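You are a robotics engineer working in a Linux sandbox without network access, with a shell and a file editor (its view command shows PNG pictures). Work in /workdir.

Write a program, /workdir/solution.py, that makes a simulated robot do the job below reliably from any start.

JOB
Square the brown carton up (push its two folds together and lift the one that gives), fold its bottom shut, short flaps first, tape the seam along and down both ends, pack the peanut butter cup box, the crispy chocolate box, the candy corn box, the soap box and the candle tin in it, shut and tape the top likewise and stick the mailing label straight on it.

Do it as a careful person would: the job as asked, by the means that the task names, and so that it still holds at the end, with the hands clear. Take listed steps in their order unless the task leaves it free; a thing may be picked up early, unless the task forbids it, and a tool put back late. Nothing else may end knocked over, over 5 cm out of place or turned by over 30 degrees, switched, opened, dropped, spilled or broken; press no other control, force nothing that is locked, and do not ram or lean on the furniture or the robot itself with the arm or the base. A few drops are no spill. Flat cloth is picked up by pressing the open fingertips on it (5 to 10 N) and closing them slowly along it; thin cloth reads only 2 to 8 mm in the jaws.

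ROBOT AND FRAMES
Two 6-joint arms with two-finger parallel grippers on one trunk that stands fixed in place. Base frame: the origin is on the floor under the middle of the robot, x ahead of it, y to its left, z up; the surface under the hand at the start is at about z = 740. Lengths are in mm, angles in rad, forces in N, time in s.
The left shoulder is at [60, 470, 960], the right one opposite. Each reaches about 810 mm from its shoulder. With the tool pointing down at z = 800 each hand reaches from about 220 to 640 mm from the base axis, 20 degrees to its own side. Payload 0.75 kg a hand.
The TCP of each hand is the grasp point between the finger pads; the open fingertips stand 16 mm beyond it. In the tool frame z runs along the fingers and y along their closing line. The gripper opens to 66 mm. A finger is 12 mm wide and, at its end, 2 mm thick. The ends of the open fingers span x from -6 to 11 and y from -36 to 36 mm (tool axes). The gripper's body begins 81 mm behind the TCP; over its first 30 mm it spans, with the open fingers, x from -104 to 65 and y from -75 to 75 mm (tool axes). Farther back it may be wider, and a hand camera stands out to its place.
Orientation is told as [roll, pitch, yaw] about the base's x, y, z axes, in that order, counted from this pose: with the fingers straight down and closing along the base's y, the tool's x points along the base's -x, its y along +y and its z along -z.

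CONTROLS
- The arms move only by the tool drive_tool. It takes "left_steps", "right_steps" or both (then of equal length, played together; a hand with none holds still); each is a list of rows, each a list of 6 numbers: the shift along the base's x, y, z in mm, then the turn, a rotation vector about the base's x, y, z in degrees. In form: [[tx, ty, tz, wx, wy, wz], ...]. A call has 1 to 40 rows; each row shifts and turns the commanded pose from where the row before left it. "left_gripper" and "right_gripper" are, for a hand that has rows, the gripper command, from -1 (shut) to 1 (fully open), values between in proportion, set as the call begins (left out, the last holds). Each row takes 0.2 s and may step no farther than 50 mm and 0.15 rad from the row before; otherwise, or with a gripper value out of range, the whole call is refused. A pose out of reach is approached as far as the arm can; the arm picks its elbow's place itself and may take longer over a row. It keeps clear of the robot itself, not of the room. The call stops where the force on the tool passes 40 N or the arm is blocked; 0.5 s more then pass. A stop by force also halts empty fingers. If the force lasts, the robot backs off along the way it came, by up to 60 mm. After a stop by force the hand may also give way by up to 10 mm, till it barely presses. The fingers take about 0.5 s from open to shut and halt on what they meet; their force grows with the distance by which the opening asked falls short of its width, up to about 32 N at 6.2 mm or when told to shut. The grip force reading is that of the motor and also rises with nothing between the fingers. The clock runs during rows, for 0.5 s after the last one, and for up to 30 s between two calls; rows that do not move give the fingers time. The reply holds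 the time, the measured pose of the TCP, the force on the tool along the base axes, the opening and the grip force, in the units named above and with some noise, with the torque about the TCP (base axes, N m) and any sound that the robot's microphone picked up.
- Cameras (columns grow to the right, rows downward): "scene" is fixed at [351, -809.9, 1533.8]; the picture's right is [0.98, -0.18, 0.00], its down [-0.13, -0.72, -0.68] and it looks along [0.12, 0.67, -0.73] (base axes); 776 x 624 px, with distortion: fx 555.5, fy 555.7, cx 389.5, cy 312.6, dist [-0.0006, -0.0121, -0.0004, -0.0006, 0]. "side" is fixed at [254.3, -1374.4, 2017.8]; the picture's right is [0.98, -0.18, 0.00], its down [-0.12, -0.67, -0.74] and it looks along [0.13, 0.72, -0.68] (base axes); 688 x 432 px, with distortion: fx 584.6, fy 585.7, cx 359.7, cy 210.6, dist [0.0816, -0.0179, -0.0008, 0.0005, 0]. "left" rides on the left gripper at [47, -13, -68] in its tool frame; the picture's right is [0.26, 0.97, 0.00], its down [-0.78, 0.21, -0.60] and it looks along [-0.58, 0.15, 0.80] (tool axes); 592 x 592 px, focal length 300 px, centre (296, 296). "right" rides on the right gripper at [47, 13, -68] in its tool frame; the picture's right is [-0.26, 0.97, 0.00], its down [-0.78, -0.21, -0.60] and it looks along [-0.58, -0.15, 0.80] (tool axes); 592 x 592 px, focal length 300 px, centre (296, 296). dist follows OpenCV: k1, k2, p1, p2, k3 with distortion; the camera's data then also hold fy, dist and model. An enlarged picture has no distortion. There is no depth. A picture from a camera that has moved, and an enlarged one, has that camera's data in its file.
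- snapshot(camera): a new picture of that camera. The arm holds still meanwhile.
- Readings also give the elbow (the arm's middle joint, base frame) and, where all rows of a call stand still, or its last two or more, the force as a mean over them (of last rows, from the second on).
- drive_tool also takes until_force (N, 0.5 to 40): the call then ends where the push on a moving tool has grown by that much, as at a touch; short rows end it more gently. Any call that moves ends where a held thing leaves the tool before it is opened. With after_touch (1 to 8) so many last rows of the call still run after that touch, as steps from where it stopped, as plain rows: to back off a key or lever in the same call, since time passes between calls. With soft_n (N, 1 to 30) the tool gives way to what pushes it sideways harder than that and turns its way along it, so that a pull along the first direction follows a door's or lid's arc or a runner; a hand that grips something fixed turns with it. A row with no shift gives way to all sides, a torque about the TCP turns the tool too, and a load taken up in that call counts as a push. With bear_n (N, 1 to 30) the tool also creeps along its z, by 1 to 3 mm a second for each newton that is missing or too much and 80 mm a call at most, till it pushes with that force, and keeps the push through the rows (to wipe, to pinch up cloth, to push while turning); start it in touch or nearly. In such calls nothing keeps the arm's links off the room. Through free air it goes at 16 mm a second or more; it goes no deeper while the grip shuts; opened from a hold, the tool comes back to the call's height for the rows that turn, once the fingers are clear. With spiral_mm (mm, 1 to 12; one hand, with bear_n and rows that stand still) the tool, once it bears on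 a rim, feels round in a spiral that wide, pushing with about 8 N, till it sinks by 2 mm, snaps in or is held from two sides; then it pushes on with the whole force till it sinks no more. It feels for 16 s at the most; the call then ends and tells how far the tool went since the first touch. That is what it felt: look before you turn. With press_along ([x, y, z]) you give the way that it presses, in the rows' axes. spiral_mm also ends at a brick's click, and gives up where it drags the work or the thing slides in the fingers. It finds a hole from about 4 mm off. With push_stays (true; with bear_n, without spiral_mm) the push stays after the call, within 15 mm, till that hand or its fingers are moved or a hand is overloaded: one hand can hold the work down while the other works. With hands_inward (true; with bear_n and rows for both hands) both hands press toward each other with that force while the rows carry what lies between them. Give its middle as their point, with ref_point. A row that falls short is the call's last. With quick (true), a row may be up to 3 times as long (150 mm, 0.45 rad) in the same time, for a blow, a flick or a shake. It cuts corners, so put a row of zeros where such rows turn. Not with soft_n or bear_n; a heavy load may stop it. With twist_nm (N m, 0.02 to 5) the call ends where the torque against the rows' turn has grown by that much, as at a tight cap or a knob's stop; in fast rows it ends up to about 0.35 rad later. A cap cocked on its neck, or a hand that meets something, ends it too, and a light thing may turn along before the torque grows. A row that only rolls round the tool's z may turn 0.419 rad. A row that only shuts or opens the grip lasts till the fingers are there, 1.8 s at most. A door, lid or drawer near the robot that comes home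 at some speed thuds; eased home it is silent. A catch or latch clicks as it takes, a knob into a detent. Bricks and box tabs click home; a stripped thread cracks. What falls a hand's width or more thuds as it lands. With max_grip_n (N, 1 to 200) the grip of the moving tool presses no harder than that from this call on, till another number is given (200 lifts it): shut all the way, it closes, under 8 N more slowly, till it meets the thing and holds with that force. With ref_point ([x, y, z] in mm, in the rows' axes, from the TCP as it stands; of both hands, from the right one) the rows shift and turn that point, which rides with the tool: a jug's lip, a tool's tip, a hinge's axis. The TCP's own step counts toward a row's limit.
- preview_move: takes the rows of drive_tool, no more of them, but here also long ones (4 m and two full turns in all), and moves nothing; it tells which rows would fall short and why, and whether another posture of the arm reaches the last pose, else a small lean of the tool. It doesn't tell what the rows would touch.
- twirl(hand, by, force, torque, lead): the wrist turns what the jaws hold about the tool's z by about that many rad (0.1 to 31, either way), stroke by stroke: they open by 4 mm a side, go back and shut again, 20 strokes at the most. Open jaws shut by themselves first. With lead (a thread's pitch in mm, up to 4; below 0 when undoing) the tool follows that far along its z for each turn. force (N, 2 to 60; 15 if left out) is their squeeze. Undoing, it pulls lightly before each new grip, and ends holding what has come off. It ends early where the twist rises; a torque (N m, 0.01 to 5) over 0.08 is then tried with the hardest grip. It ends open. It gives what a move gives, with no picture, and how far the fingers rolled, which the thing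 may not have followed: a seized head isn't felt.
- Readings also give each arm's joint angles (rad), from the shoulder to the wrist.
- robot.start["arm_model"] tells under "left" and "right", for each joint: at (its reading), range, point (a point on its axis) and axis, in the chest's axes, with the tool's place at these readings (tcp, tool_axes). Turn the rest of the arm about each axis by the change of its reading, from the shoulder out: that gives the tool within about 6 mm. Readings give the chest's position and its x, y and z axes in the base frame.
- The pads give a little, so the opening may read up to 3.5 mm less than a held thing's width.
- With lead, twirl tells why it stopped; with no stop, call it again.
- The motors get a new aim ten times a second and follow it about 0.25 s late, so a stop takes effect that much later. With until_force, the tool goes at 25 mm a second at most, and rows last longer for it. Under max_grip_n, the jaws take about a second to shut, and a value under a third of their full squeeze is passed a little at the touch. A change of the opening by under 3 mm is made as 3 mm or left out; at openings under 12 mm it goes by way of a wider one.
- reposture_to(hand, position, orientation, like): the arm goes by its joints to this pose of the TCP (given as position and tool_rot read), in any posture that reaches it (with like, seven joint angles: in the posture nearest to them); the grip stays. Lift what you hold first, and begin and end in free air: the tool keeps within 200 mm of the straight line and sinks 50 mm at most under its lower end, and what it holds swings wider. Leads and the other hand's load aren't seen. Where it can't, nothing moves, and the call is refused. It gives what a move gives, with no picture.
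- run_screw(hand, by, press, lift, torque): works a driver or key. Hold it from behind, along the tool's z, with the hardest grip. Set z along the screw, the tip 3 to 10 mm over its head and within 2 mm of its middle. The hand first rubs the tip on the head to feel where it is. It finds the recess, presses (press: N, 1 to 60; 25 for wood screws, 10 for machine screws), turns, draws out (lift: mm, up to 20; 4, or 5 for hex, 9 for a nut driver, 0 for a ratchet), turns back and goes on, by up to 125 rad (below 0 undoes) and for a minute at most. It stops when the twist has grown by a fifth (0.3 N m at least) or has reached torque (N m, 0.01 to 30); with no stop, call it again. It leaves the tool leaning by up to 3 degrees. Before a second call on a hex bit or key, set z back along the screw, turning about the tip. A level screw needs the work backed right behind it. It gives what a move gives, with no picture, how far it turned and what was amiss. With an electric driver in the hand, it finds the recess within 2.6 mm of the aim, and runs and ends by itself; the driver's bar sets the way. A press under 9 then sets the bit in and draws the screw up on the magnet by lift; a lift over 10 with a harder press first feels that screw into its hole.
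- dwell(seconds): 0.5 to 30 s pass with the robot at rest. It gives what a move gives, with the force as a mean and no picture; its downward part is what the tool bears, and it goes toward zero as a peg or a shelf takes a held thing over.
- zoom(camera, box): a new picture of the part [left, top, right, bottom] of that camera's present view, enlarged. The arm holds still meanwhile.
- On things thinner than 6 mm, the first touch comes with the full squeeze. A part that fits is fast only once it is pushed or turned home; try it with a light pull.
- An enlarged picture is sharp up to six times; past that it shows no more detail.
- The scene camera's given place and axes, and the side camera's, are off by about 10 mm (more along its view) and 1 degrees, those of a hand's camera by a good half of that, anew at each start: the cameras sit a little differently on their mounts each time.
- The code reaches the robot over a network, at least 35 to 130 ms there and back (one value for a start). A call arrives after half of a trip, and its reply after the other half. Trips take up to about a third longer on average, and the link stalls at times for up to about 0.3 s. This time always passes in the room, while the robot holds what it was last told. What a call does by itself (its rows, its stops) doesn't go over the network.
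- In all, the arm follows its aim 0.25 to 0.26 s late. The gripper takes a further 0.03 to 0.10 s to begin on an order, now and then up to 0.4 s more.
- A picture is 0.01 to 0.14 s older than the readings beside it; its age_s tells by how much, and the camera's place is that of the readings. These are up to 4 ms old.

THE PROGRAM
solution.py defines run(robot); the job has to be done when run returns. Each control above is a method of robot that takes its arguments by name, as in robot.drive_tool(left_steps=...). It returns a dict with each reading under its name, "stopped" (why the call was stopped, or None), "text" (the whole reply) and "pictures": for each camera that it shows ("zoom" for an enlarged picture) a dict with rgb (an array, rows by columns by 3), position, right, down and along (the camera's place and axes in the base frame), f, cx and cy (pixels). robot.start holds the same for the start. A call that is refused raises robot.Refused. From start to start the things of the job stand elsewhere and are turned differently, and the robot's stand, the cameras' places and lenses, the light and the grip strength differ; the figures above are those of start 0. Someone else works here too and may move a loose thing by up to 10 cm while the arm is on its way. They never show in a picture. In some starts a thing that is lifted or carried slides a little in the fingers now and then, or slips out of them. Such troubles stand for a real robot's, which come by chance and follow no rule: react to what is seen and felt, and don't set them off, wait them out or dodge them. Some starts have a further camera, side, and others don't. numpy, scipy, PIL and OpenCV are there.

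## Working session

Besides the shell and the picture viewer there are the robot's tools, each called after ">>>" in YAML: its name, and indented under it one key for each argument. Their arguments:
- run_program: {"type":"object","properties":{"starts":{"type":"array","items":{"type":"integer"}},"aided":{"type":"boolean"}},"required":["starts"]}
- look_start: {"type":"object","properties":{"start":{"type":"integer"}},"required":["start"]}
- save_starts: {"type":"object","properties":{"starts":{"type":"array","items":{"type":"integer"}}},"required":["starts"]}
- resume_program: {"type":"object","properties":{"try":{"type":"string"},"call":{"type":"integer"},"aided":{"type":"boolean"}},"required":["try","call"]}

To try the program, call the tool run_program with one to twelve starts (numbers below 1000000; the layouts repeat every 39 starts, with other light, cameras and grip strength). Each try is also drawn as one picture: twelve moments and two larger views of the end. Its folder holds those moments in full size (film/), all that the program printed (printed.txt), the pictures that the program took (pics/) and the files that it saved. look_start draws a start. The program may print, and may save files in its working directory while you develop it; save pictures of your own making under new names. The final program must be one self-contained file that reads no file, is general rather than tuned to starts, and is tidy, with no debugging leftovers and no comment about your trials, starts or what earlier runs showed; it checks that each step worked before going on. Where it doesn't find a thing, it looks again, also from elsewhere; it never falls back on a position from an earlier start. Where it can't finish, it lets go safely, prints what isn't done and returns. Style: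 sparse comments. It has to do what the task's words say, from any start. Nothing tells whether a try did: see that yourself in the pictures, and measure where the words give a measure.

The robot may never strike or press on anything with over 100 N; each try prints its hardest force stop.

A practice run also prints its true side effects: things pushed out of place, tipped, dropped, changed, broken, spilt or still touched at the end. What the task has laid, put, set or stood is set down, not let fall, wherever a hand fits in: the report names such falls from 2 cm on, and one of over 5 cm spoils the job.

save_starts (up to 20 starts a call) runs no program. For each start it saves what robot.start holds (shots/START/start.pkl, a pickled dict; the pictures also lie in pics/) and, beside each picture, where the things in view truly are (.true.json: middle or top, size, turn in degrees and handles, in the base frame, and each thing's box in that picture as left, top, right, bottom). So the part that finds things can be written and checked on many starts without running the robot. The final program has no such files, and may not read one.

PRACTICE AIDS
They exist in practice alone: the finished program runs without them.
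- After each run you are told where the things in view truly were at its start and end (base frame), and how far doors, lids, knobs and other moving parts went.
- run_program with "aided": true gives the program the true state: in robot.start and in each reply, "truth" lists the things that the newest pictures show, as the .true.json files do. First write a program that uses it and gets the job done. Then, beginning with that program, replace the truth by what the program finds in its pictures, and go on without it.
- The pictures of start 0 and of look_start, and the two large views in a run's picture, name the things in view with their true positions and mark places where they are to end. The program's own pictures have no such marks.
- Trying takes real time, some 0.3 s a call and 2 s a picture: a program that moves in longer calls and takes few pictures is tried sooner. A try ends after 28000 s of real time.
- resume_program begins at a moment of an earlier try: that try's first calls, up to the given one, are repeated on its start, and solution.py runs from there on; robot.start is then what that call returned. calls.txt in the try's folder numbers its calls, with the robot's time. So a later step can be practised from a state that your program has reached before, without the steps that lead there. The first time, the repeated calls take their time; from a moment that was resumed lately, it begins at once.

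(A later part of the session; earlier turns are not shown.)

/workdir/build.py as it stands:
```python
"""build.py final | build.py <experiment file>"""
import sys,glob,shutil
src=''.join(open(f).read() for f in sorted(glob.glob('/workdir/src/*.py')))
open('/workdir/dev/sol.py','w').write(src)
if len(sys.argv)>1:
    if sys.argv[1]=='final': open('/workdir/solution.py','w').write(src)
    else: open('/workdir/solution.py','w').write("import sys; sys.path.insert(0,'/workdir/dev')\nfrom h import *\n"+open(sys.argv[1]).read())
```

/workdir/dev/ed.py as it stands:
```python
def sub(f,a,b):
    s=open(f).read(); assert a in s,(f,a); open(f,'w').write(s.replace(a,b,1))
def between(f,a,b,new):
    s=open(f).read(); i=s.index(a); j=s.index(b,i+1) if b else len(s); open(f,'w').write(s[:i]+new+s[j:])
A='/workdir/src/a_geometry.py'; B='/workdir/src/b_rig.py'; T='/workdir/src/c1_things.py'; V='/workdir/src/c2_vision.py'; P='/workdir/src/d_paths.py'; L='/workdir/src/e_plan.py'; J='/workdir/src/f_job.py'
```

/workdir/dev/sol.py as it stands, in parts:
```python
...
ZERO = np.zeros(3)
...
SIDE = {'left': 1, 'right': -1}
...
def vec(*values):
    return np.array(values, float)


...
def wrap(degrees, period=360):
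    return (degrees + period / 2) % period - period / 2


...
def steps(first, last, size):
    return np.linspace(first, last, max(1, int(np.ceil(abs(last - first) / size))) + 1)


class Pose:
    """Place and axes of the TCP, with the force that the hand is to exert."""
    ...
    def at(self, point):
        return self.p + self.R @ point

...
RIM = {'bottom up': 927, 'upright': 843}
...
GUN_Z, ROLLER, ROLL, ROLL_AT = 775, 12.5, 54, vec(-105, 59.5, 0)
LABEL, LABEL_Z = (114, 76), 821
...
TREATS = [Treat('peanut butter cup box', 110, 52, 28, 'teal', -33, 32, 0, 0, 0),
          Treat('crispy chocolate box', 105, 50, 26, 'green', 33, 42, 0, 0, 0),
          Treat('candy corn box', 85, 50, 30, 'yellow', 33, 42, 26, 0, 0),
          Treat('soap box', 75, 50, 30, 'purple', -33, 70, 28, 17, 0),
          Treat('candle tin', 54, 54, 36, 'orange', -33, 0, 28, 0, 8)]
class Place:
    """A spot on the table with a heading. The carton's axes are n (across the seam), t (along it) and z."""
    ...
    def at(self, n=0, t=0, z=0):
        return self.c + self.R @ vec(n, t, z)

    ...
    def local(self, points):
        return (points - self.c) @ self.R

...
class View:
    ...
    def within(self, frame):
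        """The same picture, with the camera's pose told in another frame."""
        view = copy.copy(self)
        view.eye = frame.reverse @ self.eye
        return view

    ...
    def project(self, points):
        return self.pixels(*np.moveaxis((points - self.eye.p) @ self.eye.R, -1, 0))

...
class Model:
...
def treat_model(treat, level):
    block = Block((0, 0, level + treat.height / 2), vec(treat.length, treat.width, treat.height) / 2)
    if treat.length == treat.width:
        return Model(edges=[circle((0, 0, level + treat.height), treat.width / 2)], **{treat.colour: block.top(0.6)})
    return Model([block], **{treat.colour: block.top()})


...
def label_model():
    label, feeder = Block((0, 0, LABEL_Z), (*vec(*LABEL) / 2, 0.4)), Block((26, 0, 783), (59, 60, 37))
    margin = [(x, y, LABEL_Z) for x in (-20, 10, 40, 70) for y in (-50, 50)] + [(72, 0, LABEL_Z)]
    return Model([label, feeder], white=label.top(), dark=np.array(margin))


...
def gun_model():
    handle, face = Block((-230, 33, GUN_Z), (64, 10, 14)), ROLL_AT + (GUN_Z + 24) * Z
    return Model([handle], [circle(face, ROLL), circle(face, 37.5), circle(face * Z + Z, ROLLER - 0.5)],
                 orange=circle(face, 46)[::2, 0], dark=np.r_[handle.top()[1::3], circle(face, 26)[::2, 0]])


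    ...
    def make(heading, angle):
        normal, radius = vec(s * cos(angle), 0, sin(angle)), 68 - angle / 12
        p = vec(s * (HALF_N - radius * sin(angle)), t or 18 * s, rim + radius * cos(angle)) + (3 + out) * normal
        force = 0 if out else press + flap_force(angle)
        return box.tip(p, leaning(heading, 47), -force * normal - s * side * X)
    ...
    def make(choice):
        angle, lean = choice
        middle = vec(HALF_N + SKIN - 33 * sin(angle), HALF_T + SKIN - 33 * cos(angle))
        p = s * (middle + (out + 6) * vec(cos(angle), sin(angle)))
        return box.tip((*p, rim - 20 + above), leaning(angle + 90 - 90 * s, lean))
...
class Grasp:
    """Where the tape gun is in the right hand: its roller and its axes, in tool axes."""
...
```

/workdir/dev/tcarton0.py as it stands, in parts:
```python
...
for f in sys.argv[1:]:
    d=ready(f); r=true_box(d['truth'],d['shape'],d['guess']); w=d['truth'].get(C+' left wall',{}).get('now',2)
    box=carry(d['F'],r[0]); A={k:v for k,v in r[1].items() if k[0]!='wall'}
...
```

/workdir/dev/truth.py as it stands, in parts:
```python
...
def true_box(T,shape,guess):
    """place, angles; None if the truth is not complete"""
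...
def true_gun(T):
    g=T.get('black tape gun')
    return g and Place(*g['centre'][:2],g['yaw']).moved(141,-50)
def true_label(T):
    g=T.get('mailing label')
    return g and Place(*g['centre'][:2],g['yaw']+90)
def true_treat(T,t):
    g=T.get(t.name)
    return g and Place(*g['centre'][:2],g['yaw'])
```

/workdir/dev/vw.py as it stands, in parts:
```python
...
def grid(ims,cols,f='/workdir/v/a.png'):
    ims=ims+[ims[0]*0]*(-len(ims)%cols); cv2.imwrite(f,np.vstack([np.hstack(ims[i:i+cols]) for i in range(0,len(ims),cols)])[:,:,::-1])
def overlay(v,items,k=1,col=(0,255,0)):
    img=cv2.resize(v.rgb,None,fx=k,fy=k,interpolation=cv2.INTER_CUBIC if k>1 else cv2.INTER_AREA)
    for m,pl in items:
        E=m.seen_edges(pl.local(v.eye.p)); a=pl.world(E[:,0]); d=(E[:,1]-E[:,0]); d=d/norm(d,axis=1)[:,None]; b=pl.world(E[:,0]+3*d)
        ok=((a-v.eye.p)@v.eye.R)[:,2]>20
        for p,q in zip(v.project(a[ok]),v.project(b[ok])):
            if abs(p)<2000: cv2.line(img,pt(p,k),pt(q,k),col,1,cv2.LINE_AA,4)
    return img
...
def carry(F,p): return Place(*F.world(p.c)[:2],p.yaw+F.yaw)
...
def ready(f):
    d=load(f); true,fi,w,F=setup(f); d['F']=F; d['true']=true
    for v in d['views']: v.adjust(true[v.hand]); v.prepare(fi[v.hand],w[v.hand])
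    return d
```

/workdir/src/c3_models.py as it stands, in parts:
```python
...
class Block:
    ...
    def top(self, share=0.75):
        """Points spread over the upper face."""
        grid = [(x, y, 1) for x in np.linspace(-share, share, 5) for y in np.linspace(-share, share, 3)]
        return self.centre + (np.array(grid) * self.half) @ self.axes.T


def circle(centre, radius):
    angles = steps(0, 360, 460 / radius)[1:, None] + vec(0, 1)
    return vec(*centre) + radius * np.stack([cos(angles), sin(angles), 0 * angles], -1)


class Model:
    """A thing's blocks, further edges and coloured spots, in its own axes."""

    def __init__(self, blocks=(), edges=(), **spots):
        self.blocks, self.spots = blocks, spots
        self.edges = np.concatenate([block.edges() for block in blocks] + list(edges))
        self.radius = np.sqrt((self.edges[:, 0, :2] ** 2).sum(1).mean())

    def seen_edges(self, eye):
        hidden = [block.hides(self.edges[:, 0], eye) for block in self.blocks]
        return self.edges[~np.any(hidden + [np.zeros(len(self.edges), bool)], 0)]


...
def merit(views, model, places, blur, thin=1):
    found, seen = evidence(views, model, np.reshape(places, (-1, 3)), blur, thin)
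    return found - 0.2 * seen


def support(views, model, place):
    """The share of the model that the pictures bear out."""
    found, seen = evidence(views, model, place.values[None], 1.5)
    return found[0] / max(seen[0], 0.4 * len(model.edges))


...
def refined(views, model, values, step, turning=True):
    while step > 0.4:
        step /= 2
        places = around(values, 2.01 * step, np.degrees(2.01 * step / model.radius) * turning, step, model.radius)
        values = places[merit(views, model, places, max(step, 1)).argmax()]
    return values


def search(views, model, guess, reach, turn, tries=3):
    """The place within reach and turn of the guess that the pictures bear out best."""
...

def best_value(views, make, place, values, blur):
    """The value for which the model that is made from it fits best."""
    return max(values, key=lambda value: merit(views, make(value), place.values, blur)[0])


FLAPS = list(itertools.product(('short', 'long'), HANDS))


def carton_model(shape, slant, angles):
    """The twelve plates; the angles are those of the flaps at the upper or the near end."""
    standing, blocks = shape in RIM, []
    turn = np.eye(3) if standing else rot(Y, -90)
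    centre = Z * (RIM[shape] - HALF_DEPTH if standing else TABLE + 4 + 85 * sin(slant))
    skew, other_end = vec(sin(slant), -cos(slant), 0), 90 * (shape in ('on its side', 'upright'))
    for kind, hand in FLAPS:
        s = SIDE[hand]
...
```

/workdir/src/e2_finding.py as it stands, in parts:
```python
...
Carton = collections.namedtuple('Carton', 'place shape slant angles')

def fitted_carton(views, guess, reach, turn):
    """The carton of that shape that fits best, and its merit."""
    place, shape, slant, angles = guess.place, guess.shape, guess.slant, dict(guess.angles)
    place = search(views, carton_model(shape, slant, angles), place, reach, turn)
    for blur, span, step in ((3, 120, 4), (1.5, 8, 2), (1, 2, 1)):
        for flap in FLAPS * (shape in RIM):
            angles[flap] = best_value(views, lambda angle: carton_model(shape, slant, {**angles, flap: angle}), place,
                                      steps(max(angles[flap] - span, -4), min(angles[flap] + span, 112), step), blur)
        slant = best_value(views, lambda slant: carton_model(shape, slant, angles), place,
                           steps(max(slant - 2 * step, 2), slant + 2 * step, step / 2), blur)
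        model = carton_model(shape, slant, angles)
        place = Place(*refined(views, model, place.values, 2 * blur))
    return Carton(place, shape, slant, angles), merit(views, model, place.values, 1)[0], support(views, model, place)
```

View /workdir/v/a.png

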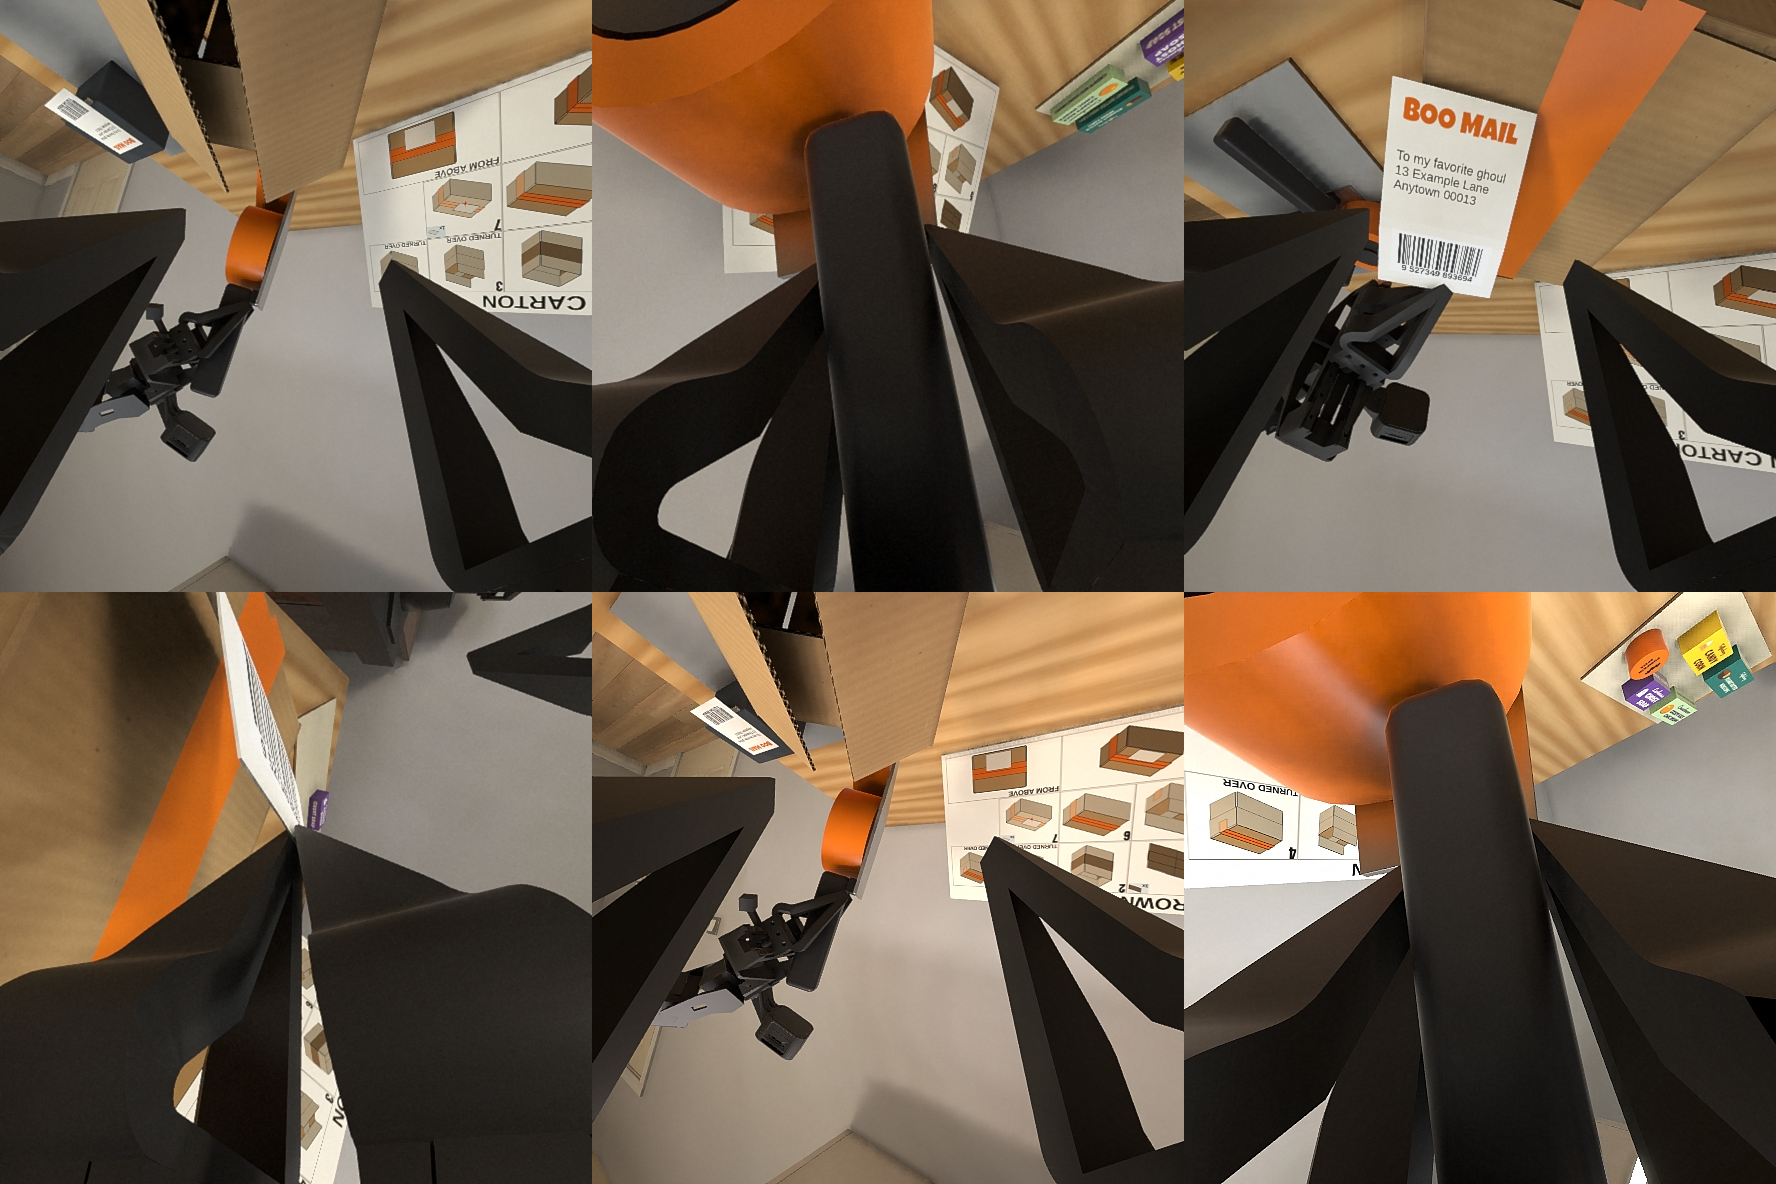

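```bash
cd /workdir && cat > /tmp/s.py <<'E'
from vw import *
ims=[]
for f in sys.argv[1:]:
    d=ready(f); r=true_box(d['truth'],d['shape'],d['guess']); box=carry(d['F'],r[0])
    for v in d['views']:
        s=SIDE[v.hand]
        p=box.at(25,s*123,828) if d['shape']=='on its side' else box.at(0,s*123,760 if d['shape']=='upright' else 900)
        c=v.project(p[None])[0]; x=int(np.clip(c.real-90,0,412)); y=int(np.clip(c.imag-70,0,400))
        ims.append(cv2.resize(v.rgb[y:y+140,x:x+180],None,fx=2.4,fy=2.4,interpolation=cv2.INTER_CUBIC))
grid(ims,4)
E
./py /tmp/s.py runs/099_start22/vw/{178,188}_carton.pkl runs/093_start16/vw/{180,190}_carton.pkl; grep -a heard runs/099_start22/log.txt runs/093_start16/log.txt runs/098_start16/log.txt; ls runs/099_start22 runs/099_start22/film
```

```text
runs/099_start22/log.txt:  heard ripsnap, ripripriprip, riprip, riprip, ripriprip, ripripripripsnap
runs/099_start22/log.txt:  heard ripsnap, ripripripripripriprip, riprip, ripriprip, riprip, ripsnap, ripsnap
runs/093_start16/log.txt:  heard 123 rip
runs/093_start16/log.txt:  heard 124 rip
runs/093_start16/log.txt:  heard 125 rip
runs/093_start16/log.txt:  heard 127 rip
runs/093_start16/log.txt:  heard 128 rip
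runs/093_start16/log.txt:  heard 129 rip
runs/093_start16/log.txt:  heard 132 rip, rip
runs/093_start16/log.txt:  heard 133 rip, rip
runs/093_start16/log.txt:  heard 134 rip
runs/093_start16/log.txt:  heard 135 rip, rip
runs/093_start16/log.txt:  heard 136 rip, rip
runs/093_start16/log.txt:  heard 138 rip
runs/093_start16/log.txt:  heard 147 rip
runs/093_start16/log.txt:  heard 150 snap
runs/093_start16/log.txt:  heard ripripripripripriprip, riprip, ripriprip, riprip, ripripripsnap
runs/098_start16/log.txt:  heard 408 rip, snap, rip
runs/098_start16/log.txt:  heard 409 snap, rip
runs/098_start16/log.txt:  heard 410 rip
runs/098_start16/log.txt:  heard 411 rip
runs/098_start16/log.txt:  heard 413 rip
runs/098_start16/log.txt:  heard 414 rip
runs/098_start16/log.txt:  heard 415 rip
runs/098_start16/log.txt:  heard 418 rip, rip
runs/098_start16/log.txt:  heard 419 rip, rip
runs/098_start16/log.txt:  heard 420 rip
runs/098_start16/log.txt:  heard 421 rip, rip
runs/098_start16/log.txt:  heard 422 rip, rip
runs/098_start16/log.txt:  heard 432 rip
runs/098_start16/log.txt:  heard 435 rip
runs/098_start16/log.txt:  heard 436 rip
runs/098_start16/log.txt:  heard 438 snap, rip, snap
runs/098_start16/log.txt:  heard rip, snap, ripsnap, ripripripripripriprip, riprip, ripriprip, riprip, ripripripripsnap, rip, snap
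runs/099_start22:
calls.txt
film
film.png
frame.txt
log.txt
p025_survey.png
p054_step_square.png
p067_step_stand.png
p078_step_bottom_short.png
p090_step_bottom_long.png
p103_step_twist.png
p166_tape.png
p189_step_turn_over.png
p202_step_stand.png
p325_step_pack.png
p335_step_top_short.png
p355_fold_long_flaps_over_contents.png
p365_step_twist.png
p432_tape.png
p464_label.png
pics
printed.txt
rec.pkl
setup.pkl
solution.py
st
vw

runs/099_start22/film:
00_0s.png
01_44s.png
02_71s.png
03_114s.png
04_172s.png
05_219s.png
06_310s.png
07_385s.png
08_535s.png
09_737s.png
10_820s.png
11_939s.png
```

View /workdir/v/a.png

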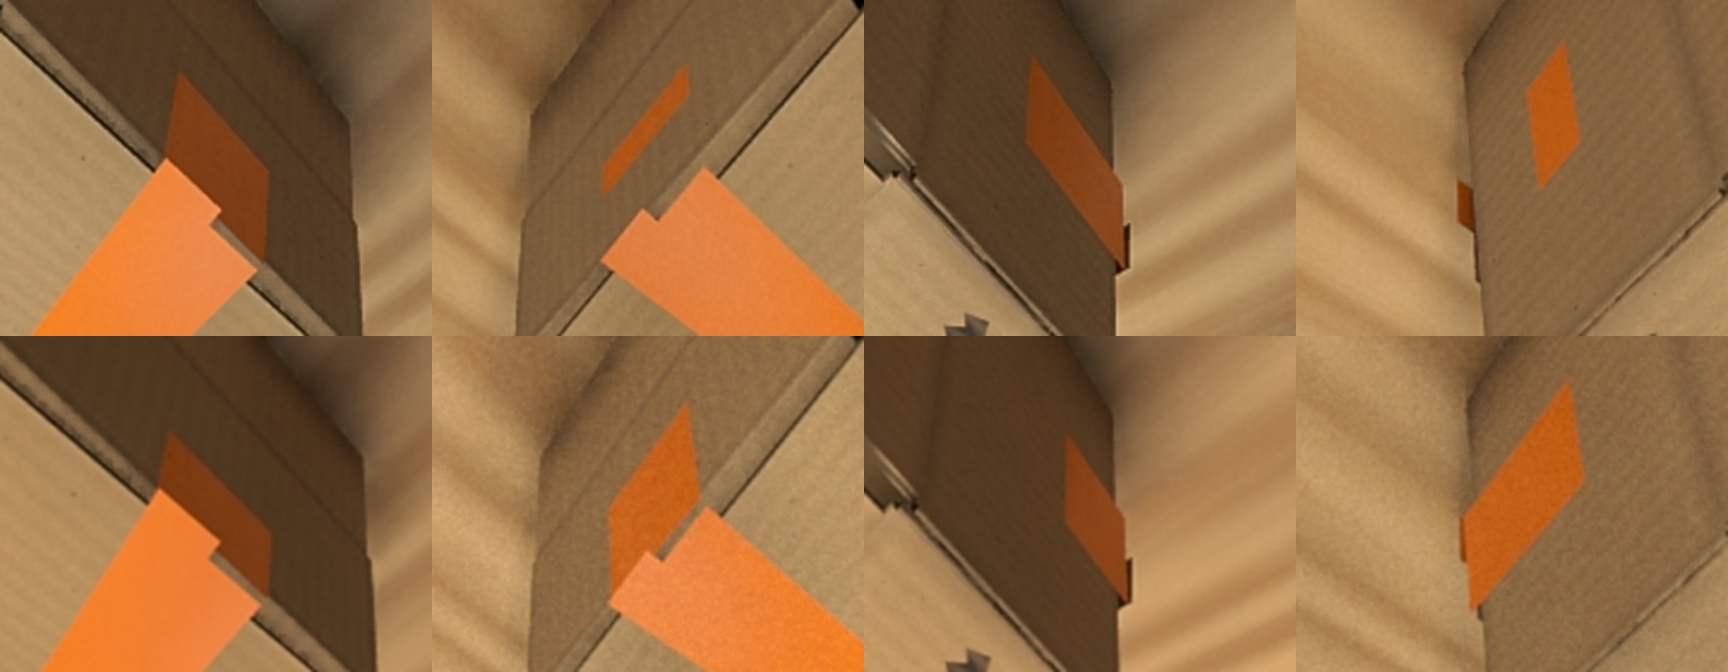

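```bash
cd /workdir && cat > /tmp/e.py <<'E'
from ed import *
M='/workdir/src/c3_models.py'; F='/workdir/src/e2_finding.py'
sub(M,'''class Model:
''','''class Drum(Block):
    def __init__(self, centre, radius, half_height):
        super().__init__(centre, (0.75 * radius, 0.75 * radius, half_height))
        self.radius = radius

    def edges(self):
        return np.concatenate([circle(self.centre + s * self.half * Z, self.radius) for s in (1, -1)])


class Model:
''')
between(M,'def best_value','FLAPS =','''def best_value(views, make, place, values, blur):
    """The value for which the model that is made from it fits best."""
    return max(values, key=lambda value: merit(views, make(value), place.values, blur)[0])


def best_pose(views, model, make, values):
    """The values, within 15 of those given, for which the model fits best at the pose that is made from them."""
    offsets = np.array(list(itertools.product(range(-2, 3), repeat=len(values))))
    for step in (4, 2, 1, 0.5):
        values = max(values + step * offsets,
                     key=lambda v: merit([view.within(make(*v)) for view in views], model, ZERO, max(step, 1))[0])
    return values, support([view.within(make(*values)) for view in views], model, Place(0, 0, 0))


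''')
open(M,'a').write('''

def held_gun_model():
    blocks = [Drum(ROLL_AT, ROLL, 24), Drum(ZERO, ROLLER, 24), Block((-230, 33, 0), (64, 10, 14))]
    return Model(blocks, [circle(ROLL_AT + 24 * Z, 37.5)], orange=np.r_[tuple(circle(ROLL_AT + z * Z, 50)[::4, 0] for z in (-19, 19))])


def held_label_model():
    label = Block(ZERO, (*vec(*LABEL) / 2, 0.4))
    return Model([label], white=label.top(0.9))
''')
between(F,'def fitted_carton',None,'''def fitted_carton(views, guess, reach, turn):
    """The carton near the guess that fits best, and the share of it that the pictures bear out."""
    place, shape, slant, angles = guess.place, guess.shape, guess.slant, dict(guess.angles)
    place = search(views, carton_model(shape, slant, angles), place, reach, turn)
    for blur, span, step in ((3, 120, 4), (1, 6, 1.5)):
        for flap in FLAPS * (shape in RIM):
            if angles['long', flap[1]] < 85:
                angles[flap] = best_value(views, lambda angle: carton_model(shape, slant, {**angles, flap: angle}), place,
                                          steps(max(angles[flap] - span, -4), min(angles[flap] + span, 104), step), blur)
        models = {s: carton_model(shape, s, angles) for s in np.maximum(slant + step * np.arange(-2, 3), 2)}
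        fits = {s: refined(views, model, place.values, 1.5 * step) for s, model in models.items()}
        slant = max(fits, key=lambda s: merit(views, models[s], fits[s], 1)[0])
        place = Place(*fits[slant])
    return Carton(place, shape, slant, angles), support(views, models[slant], place)
''')
E
./py /tmp/e.py; python3 build.py; cat > dev/tcarton.py <<'E'
from vw import *
for f in sys.argv[1:]:
    d=ready(f); r=true_box(d['truth'],d['shape'],d['guess']); w=d['truth'].get(C+' left wall',{}).get('now',2)
    if not r: continue
    box=carry(d['F'],r[0]); A={k:v for k,v in r[1].items() if k[0]!='wall'}; t0=time.time()
    g=Carton(carry(d['F'],d['guess']),d['shape'],2 if d['shape']=='flat' else 90,{k:(A.get(k,0)+(-12 if A.get(k,0)<85 else 0)) for k in FLAPS})
    c,s=fitted_carton(d['views'],g,60,20)
    print(f[5:-11].replace('_start','/').replace('/vw',''),d['shape'][:4],'err',box.local(c.place.c)[:2],f'{c.place.yaw-box.yaw:.1f} slant {c.slant:.0f}/{w:.0f}',' '.join(f'{c.angles[k]:.0f}/{A[k]:.0f}' for k in FLAPS if k in A),f's{s:.2f} {time.time()-t0:.1f}s',flush=True)
E
./py dev/tcarton.py runs/099_start{22,35}/vw/*_carton.pkl runs/{082,093,097,098}_*/vw/*_carton.pkl
```

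```text
099/22/024 flat err [1.4 0.1] -0.7 slant 2/2  s0.26 0.5s
099/22/035 flat err [-0.2 -0.7] -0.4 slant 2/2  s0.35 0.6s
099/22/053 tube err [ 0.  -1.1] 0.4 slant 93/92  s0.51 0.8s
099/22/066 bott err [ 0.1 -0.4] 0.0 slant 90/90 0/-0 0/0 0/0 0/0 s0.43 1.9s
099/22/077 bott err [-5.  -0.4] -0.4 slant 90/90 92/93 94/94 -4/0 -4/-0 s0.36 1.8s
099/22/089 bott err [ 0.1 -0.7] -0.3 slant 88/88 94/93 94/94 54/53 54/53 s0.44 1.7s
099/22/102 bott err [ 0.1 -1.1] 0.1 slant 88/88 104/93 94/94 59/53 54/53 s0.48 1.6s
099/22/165 bott err [-1.6 -0.2] -0.2 slant 88/88 93/93 94/94 90/90 90/90 s0.35 0.7s
099/22/178 bott err [-1.1 -0.2] -0.4 slant 88/88 92/92 93/93 90/90 90/90 s0.35 0.8s
099/22/188 on i err [-0.  -0.5] -0.1 slant 92/88  s0.42 0.7s
099/22/201 upri err [ 0.5 -0.3] 0.6 slant 92/88 0/1 -1/-1 -1/-1 4/1 s0.41 1.8s
099/22/225 upri err [-0.3 -0.4] 0.8 slant 92/88 0/1 -2/-1 -2/-1 0/1 s0.40 1.8s
099/22/248 upri err [ 0.2 -0.9] 0.3 slant 92/88 2/1 -1/-1 -2/-1 4/1 s0.36 1.9s
099/22/271 upri err [-0.2  0. ] 0.6 slant 92/88 2/1 -3/-1 -2/-1 6/1 s0.35 1.8s
099/22/302 upri err [0.4 0.8] -0.1 slant 92/88 2/1 -2/-1 -1/-1 2/1 s0.34 1.8s
099/22/324 upri err [0.3 0.9] 0.2 slant 92/88 2/1 -4/-1 -1/-1 2/1 s0.34 1.7s
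099/22/334 upri err [ 0.8 -0.6] -0.1 slant 92/88 60/60 94/93 -1/-1 -1/-0 s0.43 1.8s
099/22/354 upri err [ 0.6 -0.2] -0.0 slant 92/88 92/89 92/93 54/53 52/53 s0.48 1.8s
099/22/364 upri err [ 0.1 -0.5] -0.2 slant 92/88 88/89 16/93 62/53 28/53 s0.39 1.7s
099/22/431 upri err [-0.2  0.1] 0.1 slant 92/88 90/90 93/93 90/90 90/90 s0.35 0.6s
099/22/463 upri err [ 0.2 -0.4] 0.2 slant 92/88 90/90 93/93 90/90 90/90 s0.39 0.6s
099/35/024 flat err [-2.2  0.3] -0.4 slant 2/2  s0.34 0.5s
099/35/037 flat err [-3.   1.1] -1.2 slant 2/2  s0.35 0.5s
099/35/054 tube err [-67.7  41.8] 0.7 slant 94/5  s0.16 0.6s
099/35/070 tube err [ 6.9 46.9] 2.2 slant 82/5  s0.18 0.7s
099/35/090 tube err [0.2 0.3] 0.2 slant 92/92  s0.54 0.7s
099/35/105 bott err [ 2.5 -0.6] 0.7 slant 90/91 0/0 0/-1 -1/-0 -2/0 s0.41 1.8s
099/35/117 bott err [-0.  -0.5] 0.1 slant 90/90 94/95 94/93 -1/-0 -1/-1 s0.50 1.9s
099/35/130 bott err [-1.1 -2.1] -0.5 slant 89/88 94/94 94/93 56/53 50/53 s0.43 1.8s
099/35/142 bott err [-1.4  0.1] 0.2 slant 88/88 96/94 90/93 54/53 54/53 s0.47 1.7s
082/16/053 tube err [0.9 0.1] -0.3 slant 92/92  s0.51 0.7s
082/16/066 bott err [-1.  -1.5] 0.8 slant 90/89 0/-0 0/-0 -1/0 0/0 s0.34 1.9s
082/16/077 bott err [-5.3  0.3] -1.1 slant 90/89 94/95 94/94 -4/0 -1/0 s0.32 1.9s
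082/16/090 bott err [1.  0.2] -0.1 slant 88/88 94/95 94/94 54/53 52/53 s0.42 1.8s
082/16/100 bott err [ 0.4 12.6] 0.1 slant 96/88 92/95 89/94 54/53 54/53 s0.40 1.8s
093/16/101 bott err [ 0.  -0.6] -0.0 slant 88/88 94/95 95/94 56/53 54/53 s0.42 1.7s
093/16/168 bott err [-0.5  0.2] -0.7 slant 88/88 95/95 94/94 90/90 90/90 s0.33 0.7s
093/16/180 bott err [-0.3  0.3] -0.6 slant 88/88 95/95 94/94 90/90 90/90 s0.32 0.7s
093/16/190 on i err [ 1.3 12.1] 0.3 slant 84/88  s0.36 0.6s
093/16/203 upri err [0.3 0.2] 0.4 slant 92/88 0/0 0/0 2/1 1/1 s0.39 1.7s
093/16/228 upri err [0.8 0.1] 0.1 slant 92/88 -1/0 -1/0 0/1 1/1 s0.39 1.7s
093/16/253 upri err [-1.   0.8] 1.0 slant 92/88 2/0 0/0 0/1 -2/1 s0.31 1.7s
093/16/276 upri err [0.1 1.6] -0.3 slant 92/88 0/0 0/0 2/1 100/1 s0.34 1.6s
093/16/298 upri err [0.2 1.6] -0.3 slant 92/88 0/0 0/0 -1/1 2/1 s0.33 1.7s
093/16/324 upri err [0.  1.9] -0.4 slant 92/88 2/0 0/0 0/1 92/1 s0.33 1.6s
093/16/337 upri err [ 2.1 -0. ] 0.1 slant 91/88 53/58 94/93 2/1 0/1 s0.31 1.7s
097/16/372 upri err [1.3 0.2] -0.3 slant 92/88 14/89 92/93 54/53 52/53 s0.43 1.6s
098/16/383 upri err [ 0.2 -0.3] -0.1 slant 92/88 36/89 92/93 54/53 54/53 s0.41 1.6s
098/16/453 upri err [ 0.4 -0. ] -0.3 slant 92/88 90/90 92/92 90/90 90/90 s0.33 0.6s
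098/16/485 upri err [-0.3 -0. ] -0.9 slant 92/88 90/90 92/92 90/90 90/90 s0.37 0.6s
```

```bash
cd /workdir && cat > /tmp/e.py <<'E'
from ed import *
M='/workdir/src/c3_models.py'; F='/workdir/src/e2_finding.py'
between(F,'def fitted_carton',None,'''def fitted_carton(views, guess, reach, turn, flaps=()):
    """The carton near the guess that fits best, and the share of it that the pictures bear out."""
    place, shape, slant, angles = guess.place, guess.shape, guess.slant, dict(guess.angles)
    place = search(views, carton_model(shape, slant, angles), place, reach, turn)
    slants = [2] if shape == 'flat' else slant + np.arange(-8, 9, 2) if shape == 'tube' else (88, 90, 92)
    for blur, step in ((2.5, 3), (1, 1.5)):
        for flap in flaps:
            angles[flap] = best_value(views, lambda angle: carton_model(shape, slant, {**angles, flap: angle}), place,
                                      steps(-3, 102, step), blur)
        models = {s: carton_model(shape, s, angles) for s in slants}
        fits = {s: search(views, model, place, 12, 3) for s, model in models.items()}
        slant = max(fits, key=lambda s: merit(views, models[s], fits[s].values, 1)[0])
        place = fits[slant]
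    return Carton(place, shape, slant, angles), support(views, models[slant], place)
''')
E
./py /tmp/e.py; python3 build.py; cat > dev/tcarton.py <<'E'
from vw import *
for f in sys.argv[1:]:
    d=ready(f); r=true_box(d['truth'],d['shape'],d['guess']); w=d['truth'].get(C+' left wall',{}).get('now',2)
    if not r: continue
    box=carry(d['F'],r[0]); A={k:v for k,v in r[1].items() if k[0]!='wall'}; t0=time.time()
    old={k:d['angles'].get(k,0) for k in FLAPS}; ch=[k for k in FLAPS if k in A and abs(A[k]-old[k])>10]
    if any(k[0]=='long' for k in ch): ch=[k for k in ch if k[0]=='long']
    o=f[5:-11].replace('_start','/').replace('/vw','')+' '+d['shape'][:4]
    for A0 in [{k:round(A.get(k,0)/4)*4 for k in FLAPS}]+[old]*bool(ch):
        g=Carton(carry(d['F'],d['guess']),d['shape'],2 if d['shape']=='flat' else 90,A0)
        c,s=fitted_carton(d['views'],g,60,20,ch)
        o+=f' | {box.local(c.place.c)[:2]} {c.place.yaw-box.yaw:.1f} sl{c.slant:.0f}/{w:.0f} '+' '.join(f'{c.angles[k]:.0f}/{A[k]:.0f}' for k in ch)+f' s{s:.2f}'
    print(o,f'{time.time()-t0:.1f}s',flush=True)
E
./py dev/tcarton.py runs/099_start{22,35}/vw/*_carton.pkl runs/{082,093,097,098}_*/vw/*_carton.pkl
```

```text
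099/22/024 flat | [ 0.6 -0.4] -0.4 sl2/2  s0.33 0.6s
099/22/035 flat | [ 0.1 -0.7] -0.4 sl2/2  s0.37 0.6s
099/22/053 tube | [-0.  -0.2] -0.1 sl92/92  s0.60 3.1s
099/22/066 bott | [-0.8 -0.4] 0.7 sl90/90  s0.44 1.5s
099/22/077 bott | [-0.1 -1. ] -0.0 sl90/90 93/93 93/94 s0.43 | [-0.3 -1.1] 0.0 sl90/90 93/93 93/94 s0.43 5.5s
099/22/089 bott | [ 0.3 -0.4] -0.2 sl88/88 54/53 52/53 s0.44 | [ 0.2 -0.5] -0.2 sl88/88 54/53 52/53 s0.44 5.2s
099/22/102 bott | [-0.4 -0.6] 0.1 sl88/88  s0.48 1.2s
099/22/165 bott | [-1.4 -0.2] -0.0 sl88/88 78/90 72/90 s0.41 | [-1.4 -0.4] -0.0 sl88/88 78/90 72/90 s0.41 5.0s
099/22/178 bott | [-0.8 -0.7] -0.7 sl88/88  s0.38 1.2s
099/22/188 on i | [-0.  -0.1] 0.0 sl92/88  s0.46 1.1s
099/22/201 upri | [ 0.2 -0.4] 0.7 sl92/88  s0.39 1.5s
099/22/225 upri | [-0.  -0.7] 0.8 sl92/88  s0.40 1.4s
099/22/248 upri | [ 0.1 -0.8] 0.5 sl92/88  s0.35 1.4s
099/22/271 upri | [-0.  -0.7] 0.6 sl92/88  s0.34 1.5s
099/22/302 upri | [ 1.2 -0.5] 0.2 sl92/88  s0.32 1.4s
099/22/324 upri | [ 0.2 -0.6] 0.5 sl92/88  s0.33 1.5s
099/22/334 upri | [ 0.4 -0.6] 0.1 sl92/88 60/60 93/93 s0.44 | [-0.3 -0.6] 0.1 sl92/88 60/60 93/93 s0.38 5.6s
099/22/354 upri | [1.  0.2] 0.0 sl92/88 54/53 51/53 s0.49 | [1.1 0.3] 0.0 sl92/88 54/53 51/53 s0.45 5.5s
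099/22/364 upri | [-0.1 -0.6] -0.1 sl92/88  s0.48 1.1s
099/22/431 upri | [-0.4 -0.2] 0.2 sl92/88 78/90 72/90 s0.39 | [-0.3 -0.3] 0.2 sl92/88 78/90 72/90 s0.39 4.8s
099/22/463 upri | [ 0.4 -0.7] 0.1 sl92/88  s0.38 1.1s
099/35/024 flat | [-0.3 -0. ] 0.2 sl2/2  s0.41 0.6s
099/35/037 flat | [-1.1  0.4] -0.6 sl2/2  s0.39 0.6s
099/35/054 tube | [-1.7 40.4] 0.9 sl92/5  s0.18 3.3s
099/35/070 tube | [ -4.4 -14.9] 2.0 sl98/5  s0.18 3.2s
099/35/090 tube | [-0.7 -0.2] 0.1 sl92/92  s0.60 3.2s
099/35/105 bott | [ 0.9 -2. ] -0.1 sl92/91  s0.44 1.6s
099/35/117 bott | [ 0.  -0.6] 0.2 sl90/90 94/95 93/93 s0.50 | [ 1. -2.] -0.4 sl92/90 93/95 93/93 s0.45 6.0s
099/35/130 bott | [-2.4 -1.9] 0.3 sl88/88 54/53 51/53 s0.44 | [-1.2 -1.8] -0.2 sl88/88 56/53 48/53 s0.43 5.5s
099/35/142 bott | [-1.4 -0.2] 0.2 sl88/88  s0.47 1.2s
082/16/053 tube | [-0.5  1. ] -0.4 sl92/92  s0.57 3.2s
082/16/066 bott | [-0.7 -1.2] 0.7 sl90/89  s0.34 1.5s
082/16/077 bott | [ 0.2 -0.1] -0.5 sl90/89 94/95 93/94 s0.32 | [-1.  -0.1] -1.2 sl90/89 94/95 93/94 s0.33 5.9s
082/16/090 bott | [ 0.9 -0.1] 0.0 sl88/88 54/53 52/53 s0.41 | [ 0.9 -0.1] -0.0 sl88/88 54/53 52/53 s0.42 5.4s
082/16/100 bott | [0.5 0.3] -0.3 sl88/88  s0.39 1.2s
093/16/101 bott | [-0.2  0.1] -0.2 sl88/88  s0.41 1.3s
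093/16/168 bott | [-0.3  0.2] -0.3 sl88/88 78/90 74/90 s0.37 | [-0.9 -0.2] -0.0 sl88/88 75/90 72/90 s0.37 5.1s
093/16/180 bott | [-0.6  0.3] -0.5 sl88/88  s0.33 1.2s
093/16/190 on i | [-0.   0.6] -0.1 sl92/88  s0.41 1.0s
093/16/203 upri | [ 0.4 -0.3] 0.5 sl92/88  s0.37 1.3s
093/16/228 upri | [-0.1  0.3] 0.6 sl92/88  s0.39 1.4s
093/16/253 upri | [1.  0.9] 0.1 sl90/88  s0.34 1.4s
093/16/276 upri | [ 0.1 -0.2] -0.4 sl92/88  s0.34 1.4s
093/16/298 upri | [0.3 1.1] -0.3 sl92/88  s0.33 1.5s
093/16/324 upri | [0.3 0.2] -0.3 sl92/88  s0.33 1.4s
093/16/337 upri | [1.4 0.2] -0.1 sl92/88 48/58 93/93 s0.33 | [0.6 0.2] -0.3 sl92/88 48/58 93/93 s0.32 5.5s
097/16/372 upri | [1.5 0.2] -0.1 sl92/88 54/53 51/53 s0.50 | [1.6 0.2] -0.1 sl92/88 54/53 51/53 s0.44 5.2s
098/16/383 upri | [ 0.  -0.1] -0.3 sl92/88  s0.44 1.1s
098/16/453 upri | [ 0.1 -0.7] -0.4 sl92/88 78/90 72/90 s0.35 | [ 0.2 -0.4] -0.5 sl92/88 93/90 72/90 s0.34 4.8s
098/16/485 upri | [0.9 0.1] -0.4 sl92/88  s0.36 1.1s
```

```bash
cd /workdir && cat > dev/tthings.py <<'E'
from vw import *
for f in sys.argv[1:]:
    d=ready(f); T=d['truth']; V=d['views']; k=d['kind']; t0=time.time(); B=d['bench']; F=d['F']
    o=f[5:-4].replace('_start','/').replace('/vw','')
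    if k=='gun': m,g,q,turn=gun_model(),B.gun,true_gun(T),30
    if k=='label': m,g,q,turn=label_model(),B.label,true_label(T),30
    if k=='treat':
        t=next(t for t in TREATS if t.name==d['treat']); g=next(p for u,p in B.treats.items() if u[0]==t.name); q=true_treat(T,t); o+=' '+t.name[:5]
        m=treat_model(t,T[t.name]['centre'][2]-t.height/2); turn=90*(t.length>t.width)
    g,q=carry(F,g),carry(F,q); p=search(V,m,g,110,turn)
    print(o,'moved',g.local(q.c)[:2],'err',q.local(p.c)[:2],f'{wrap(p.yaw-q.yaw,180):.1f} s{support(V,m,p):.2f} {time.time()-t0:.1f}s')
E
./py dev/tthings.py runs/099_start{22,35}/vw/*_{gun,label,treat}.pkl runs/{093,098}_*/vw/*_{gun,label,treat}.pkl 2>&1 | grep -v Error
```

```text
099/22/106_gun moved [0. 0.] err [ 1.9 -0.7] -0.3 s0.90 0.1s
099/22/108_gun moved [0. 0.] err [1.6 0.9] 0.1 s0.92 0.1s
099/22/368_gun moved [ -2.  -12.9] err [ 2.6 -0.8] -0.2 s0.90 0.1s
099/22/370_gun moved [0. 0.] err [2.5 1.3] 0.4 s0.92 0.1s
099/22/434_label moved [0. 0.] err [-0.3 -0.6] -0.3 s0.73 0.1s
099/22/204_treat peanu moved [0. 0.] err [0.4 0.2] -0.7 s0.84 0.1s
099/22/208_treat peanu moved [0. 0.] err [0.2 0.6] -0.7 s0.76 0.1s
099/22/227_treat crisp moved [0. 0.] err [-0.2  0.4] -0.8 s0.71 0.1s
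099/22/230_treat crisp moved [0. 0.] err [-0.5  0.5] -0.4 s0.82 0.1s
099/22/250_treat candy moved [0. 0.] err [-0.1  0.7] -0.4 s0.91 0.1s
099/22/254_treat candy moved [0. 0.] err [-0.3  1.4] -0.4 s0.89 0.1s
099/22/273_treat soap  moved [0. 0.] err [-0.2  0.4] -0.5 s0.83 0.1s
099/22/276_treat soap  moved [46. 34.] err [-2.8 -1.6] 0.6 s0.83 0.1s
099/22/280_treat soap  moved [28.8 22.3] err [-0.4  1.2] 0.5 s0.86 0.1s
099/22/284_treat soap  moved [0. 0.] err [-0.3  1.4] 0.5 s0.85 0.1s
099/22/304_treat candl moved [0. 0.] err [0.8 0.4] 0.0 s0.78 0.0s
099/22/307_treat candl moved [0. 0.] err [ 3.5 -7.7] 0.0 s0.60 0.0s
099/35/149_gun moved [0. 0.] err [2.2 0. ] 0.2 s0.89 0.1s
099/35/151_gun moved [0. 0.] err [1.9 1.3] 0.5 s0.89 0.1s
Traceback (most recent call last):
  File "/workdir/dev/tthings.py", line 3, in <module>
    d=ready(f); T=d['truth']; V=d['views']; k=d['kind']; t0=time.time(); B=d['bench']; F=d['F']
  File "/workdir/dev/vw.py", line 39, in ready
    d=load(f); true,fi,w,F=setup(f); d['F']=F; d['true']=true
  File "/workdir/dev/vw.py", line 11, in load
    d=U(open(f,'rb')).load(); V=[]
        ~~~~^^^^^^^^
```

```bash
cd /workdir && cat > /tmp/s.py <<'E'
from vw import *
ims=[]
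for f in ['runs/099_start22/vw/304_treat.pkl','runs/099_start22/vw/307_treat.pkl','runs/099_start22/vw/284_treat.pkl']:
    d=ready(f); T=d['truth']; V=d['views']; t=next(t for t in TREATS if t.name==d['treat']); q=carry(d['F'],true_treat(T,t)); m=treat_model(t,746)
    ims.append(overlay(V[0],[(m,q)]))
for f in ['runs/099_start22/vw/117_grasp.pkl']:
    d=ready(f); V=d['views']; tool=V[1].tool
    for v in V:
        G=Grasp(8); ims.append(overlay(v.within(tool@Pose(G.roller,G.R)),[(held_gun_model(),Place(0,0,0))]))
grid(ims,3)
E
./py /tmp/s.py; grep -a grasp runs/099_start*/log.txt; ./py dev/tthings.py runs/098_*/vw/*_gun.pkl 2>&1 | tail -3
```

```text
runs/099_start22/log.txt:  grasp [10.8 14.8 -1. ] [ 0.1 -2.1  0.1 -0.1 -1.7 -0.1  0.7 -0. ] 21.8
runs/099_start22/log.txt:  grasp [10.2 16.1 -0.8] [ 0.1 -1.6  0.2 -0.2 -1.8 -0.2  0.8 -0. ] 21.8
runs/099_start35/log.txt:  grasp [10.4 11.2  4. ] [  0.1 -12.3   0.2  -0.2 -11.6  -0.2   0.6   0.2] 21.8
098/16/387_gun moved [ 3.1 -7.5] err [1.9 0.3] 0.1 s0.90 0.1s
098/16/389_gun moved [0. 0.] err [2.2 2.2] 0.6 s0.90 0.1s
```

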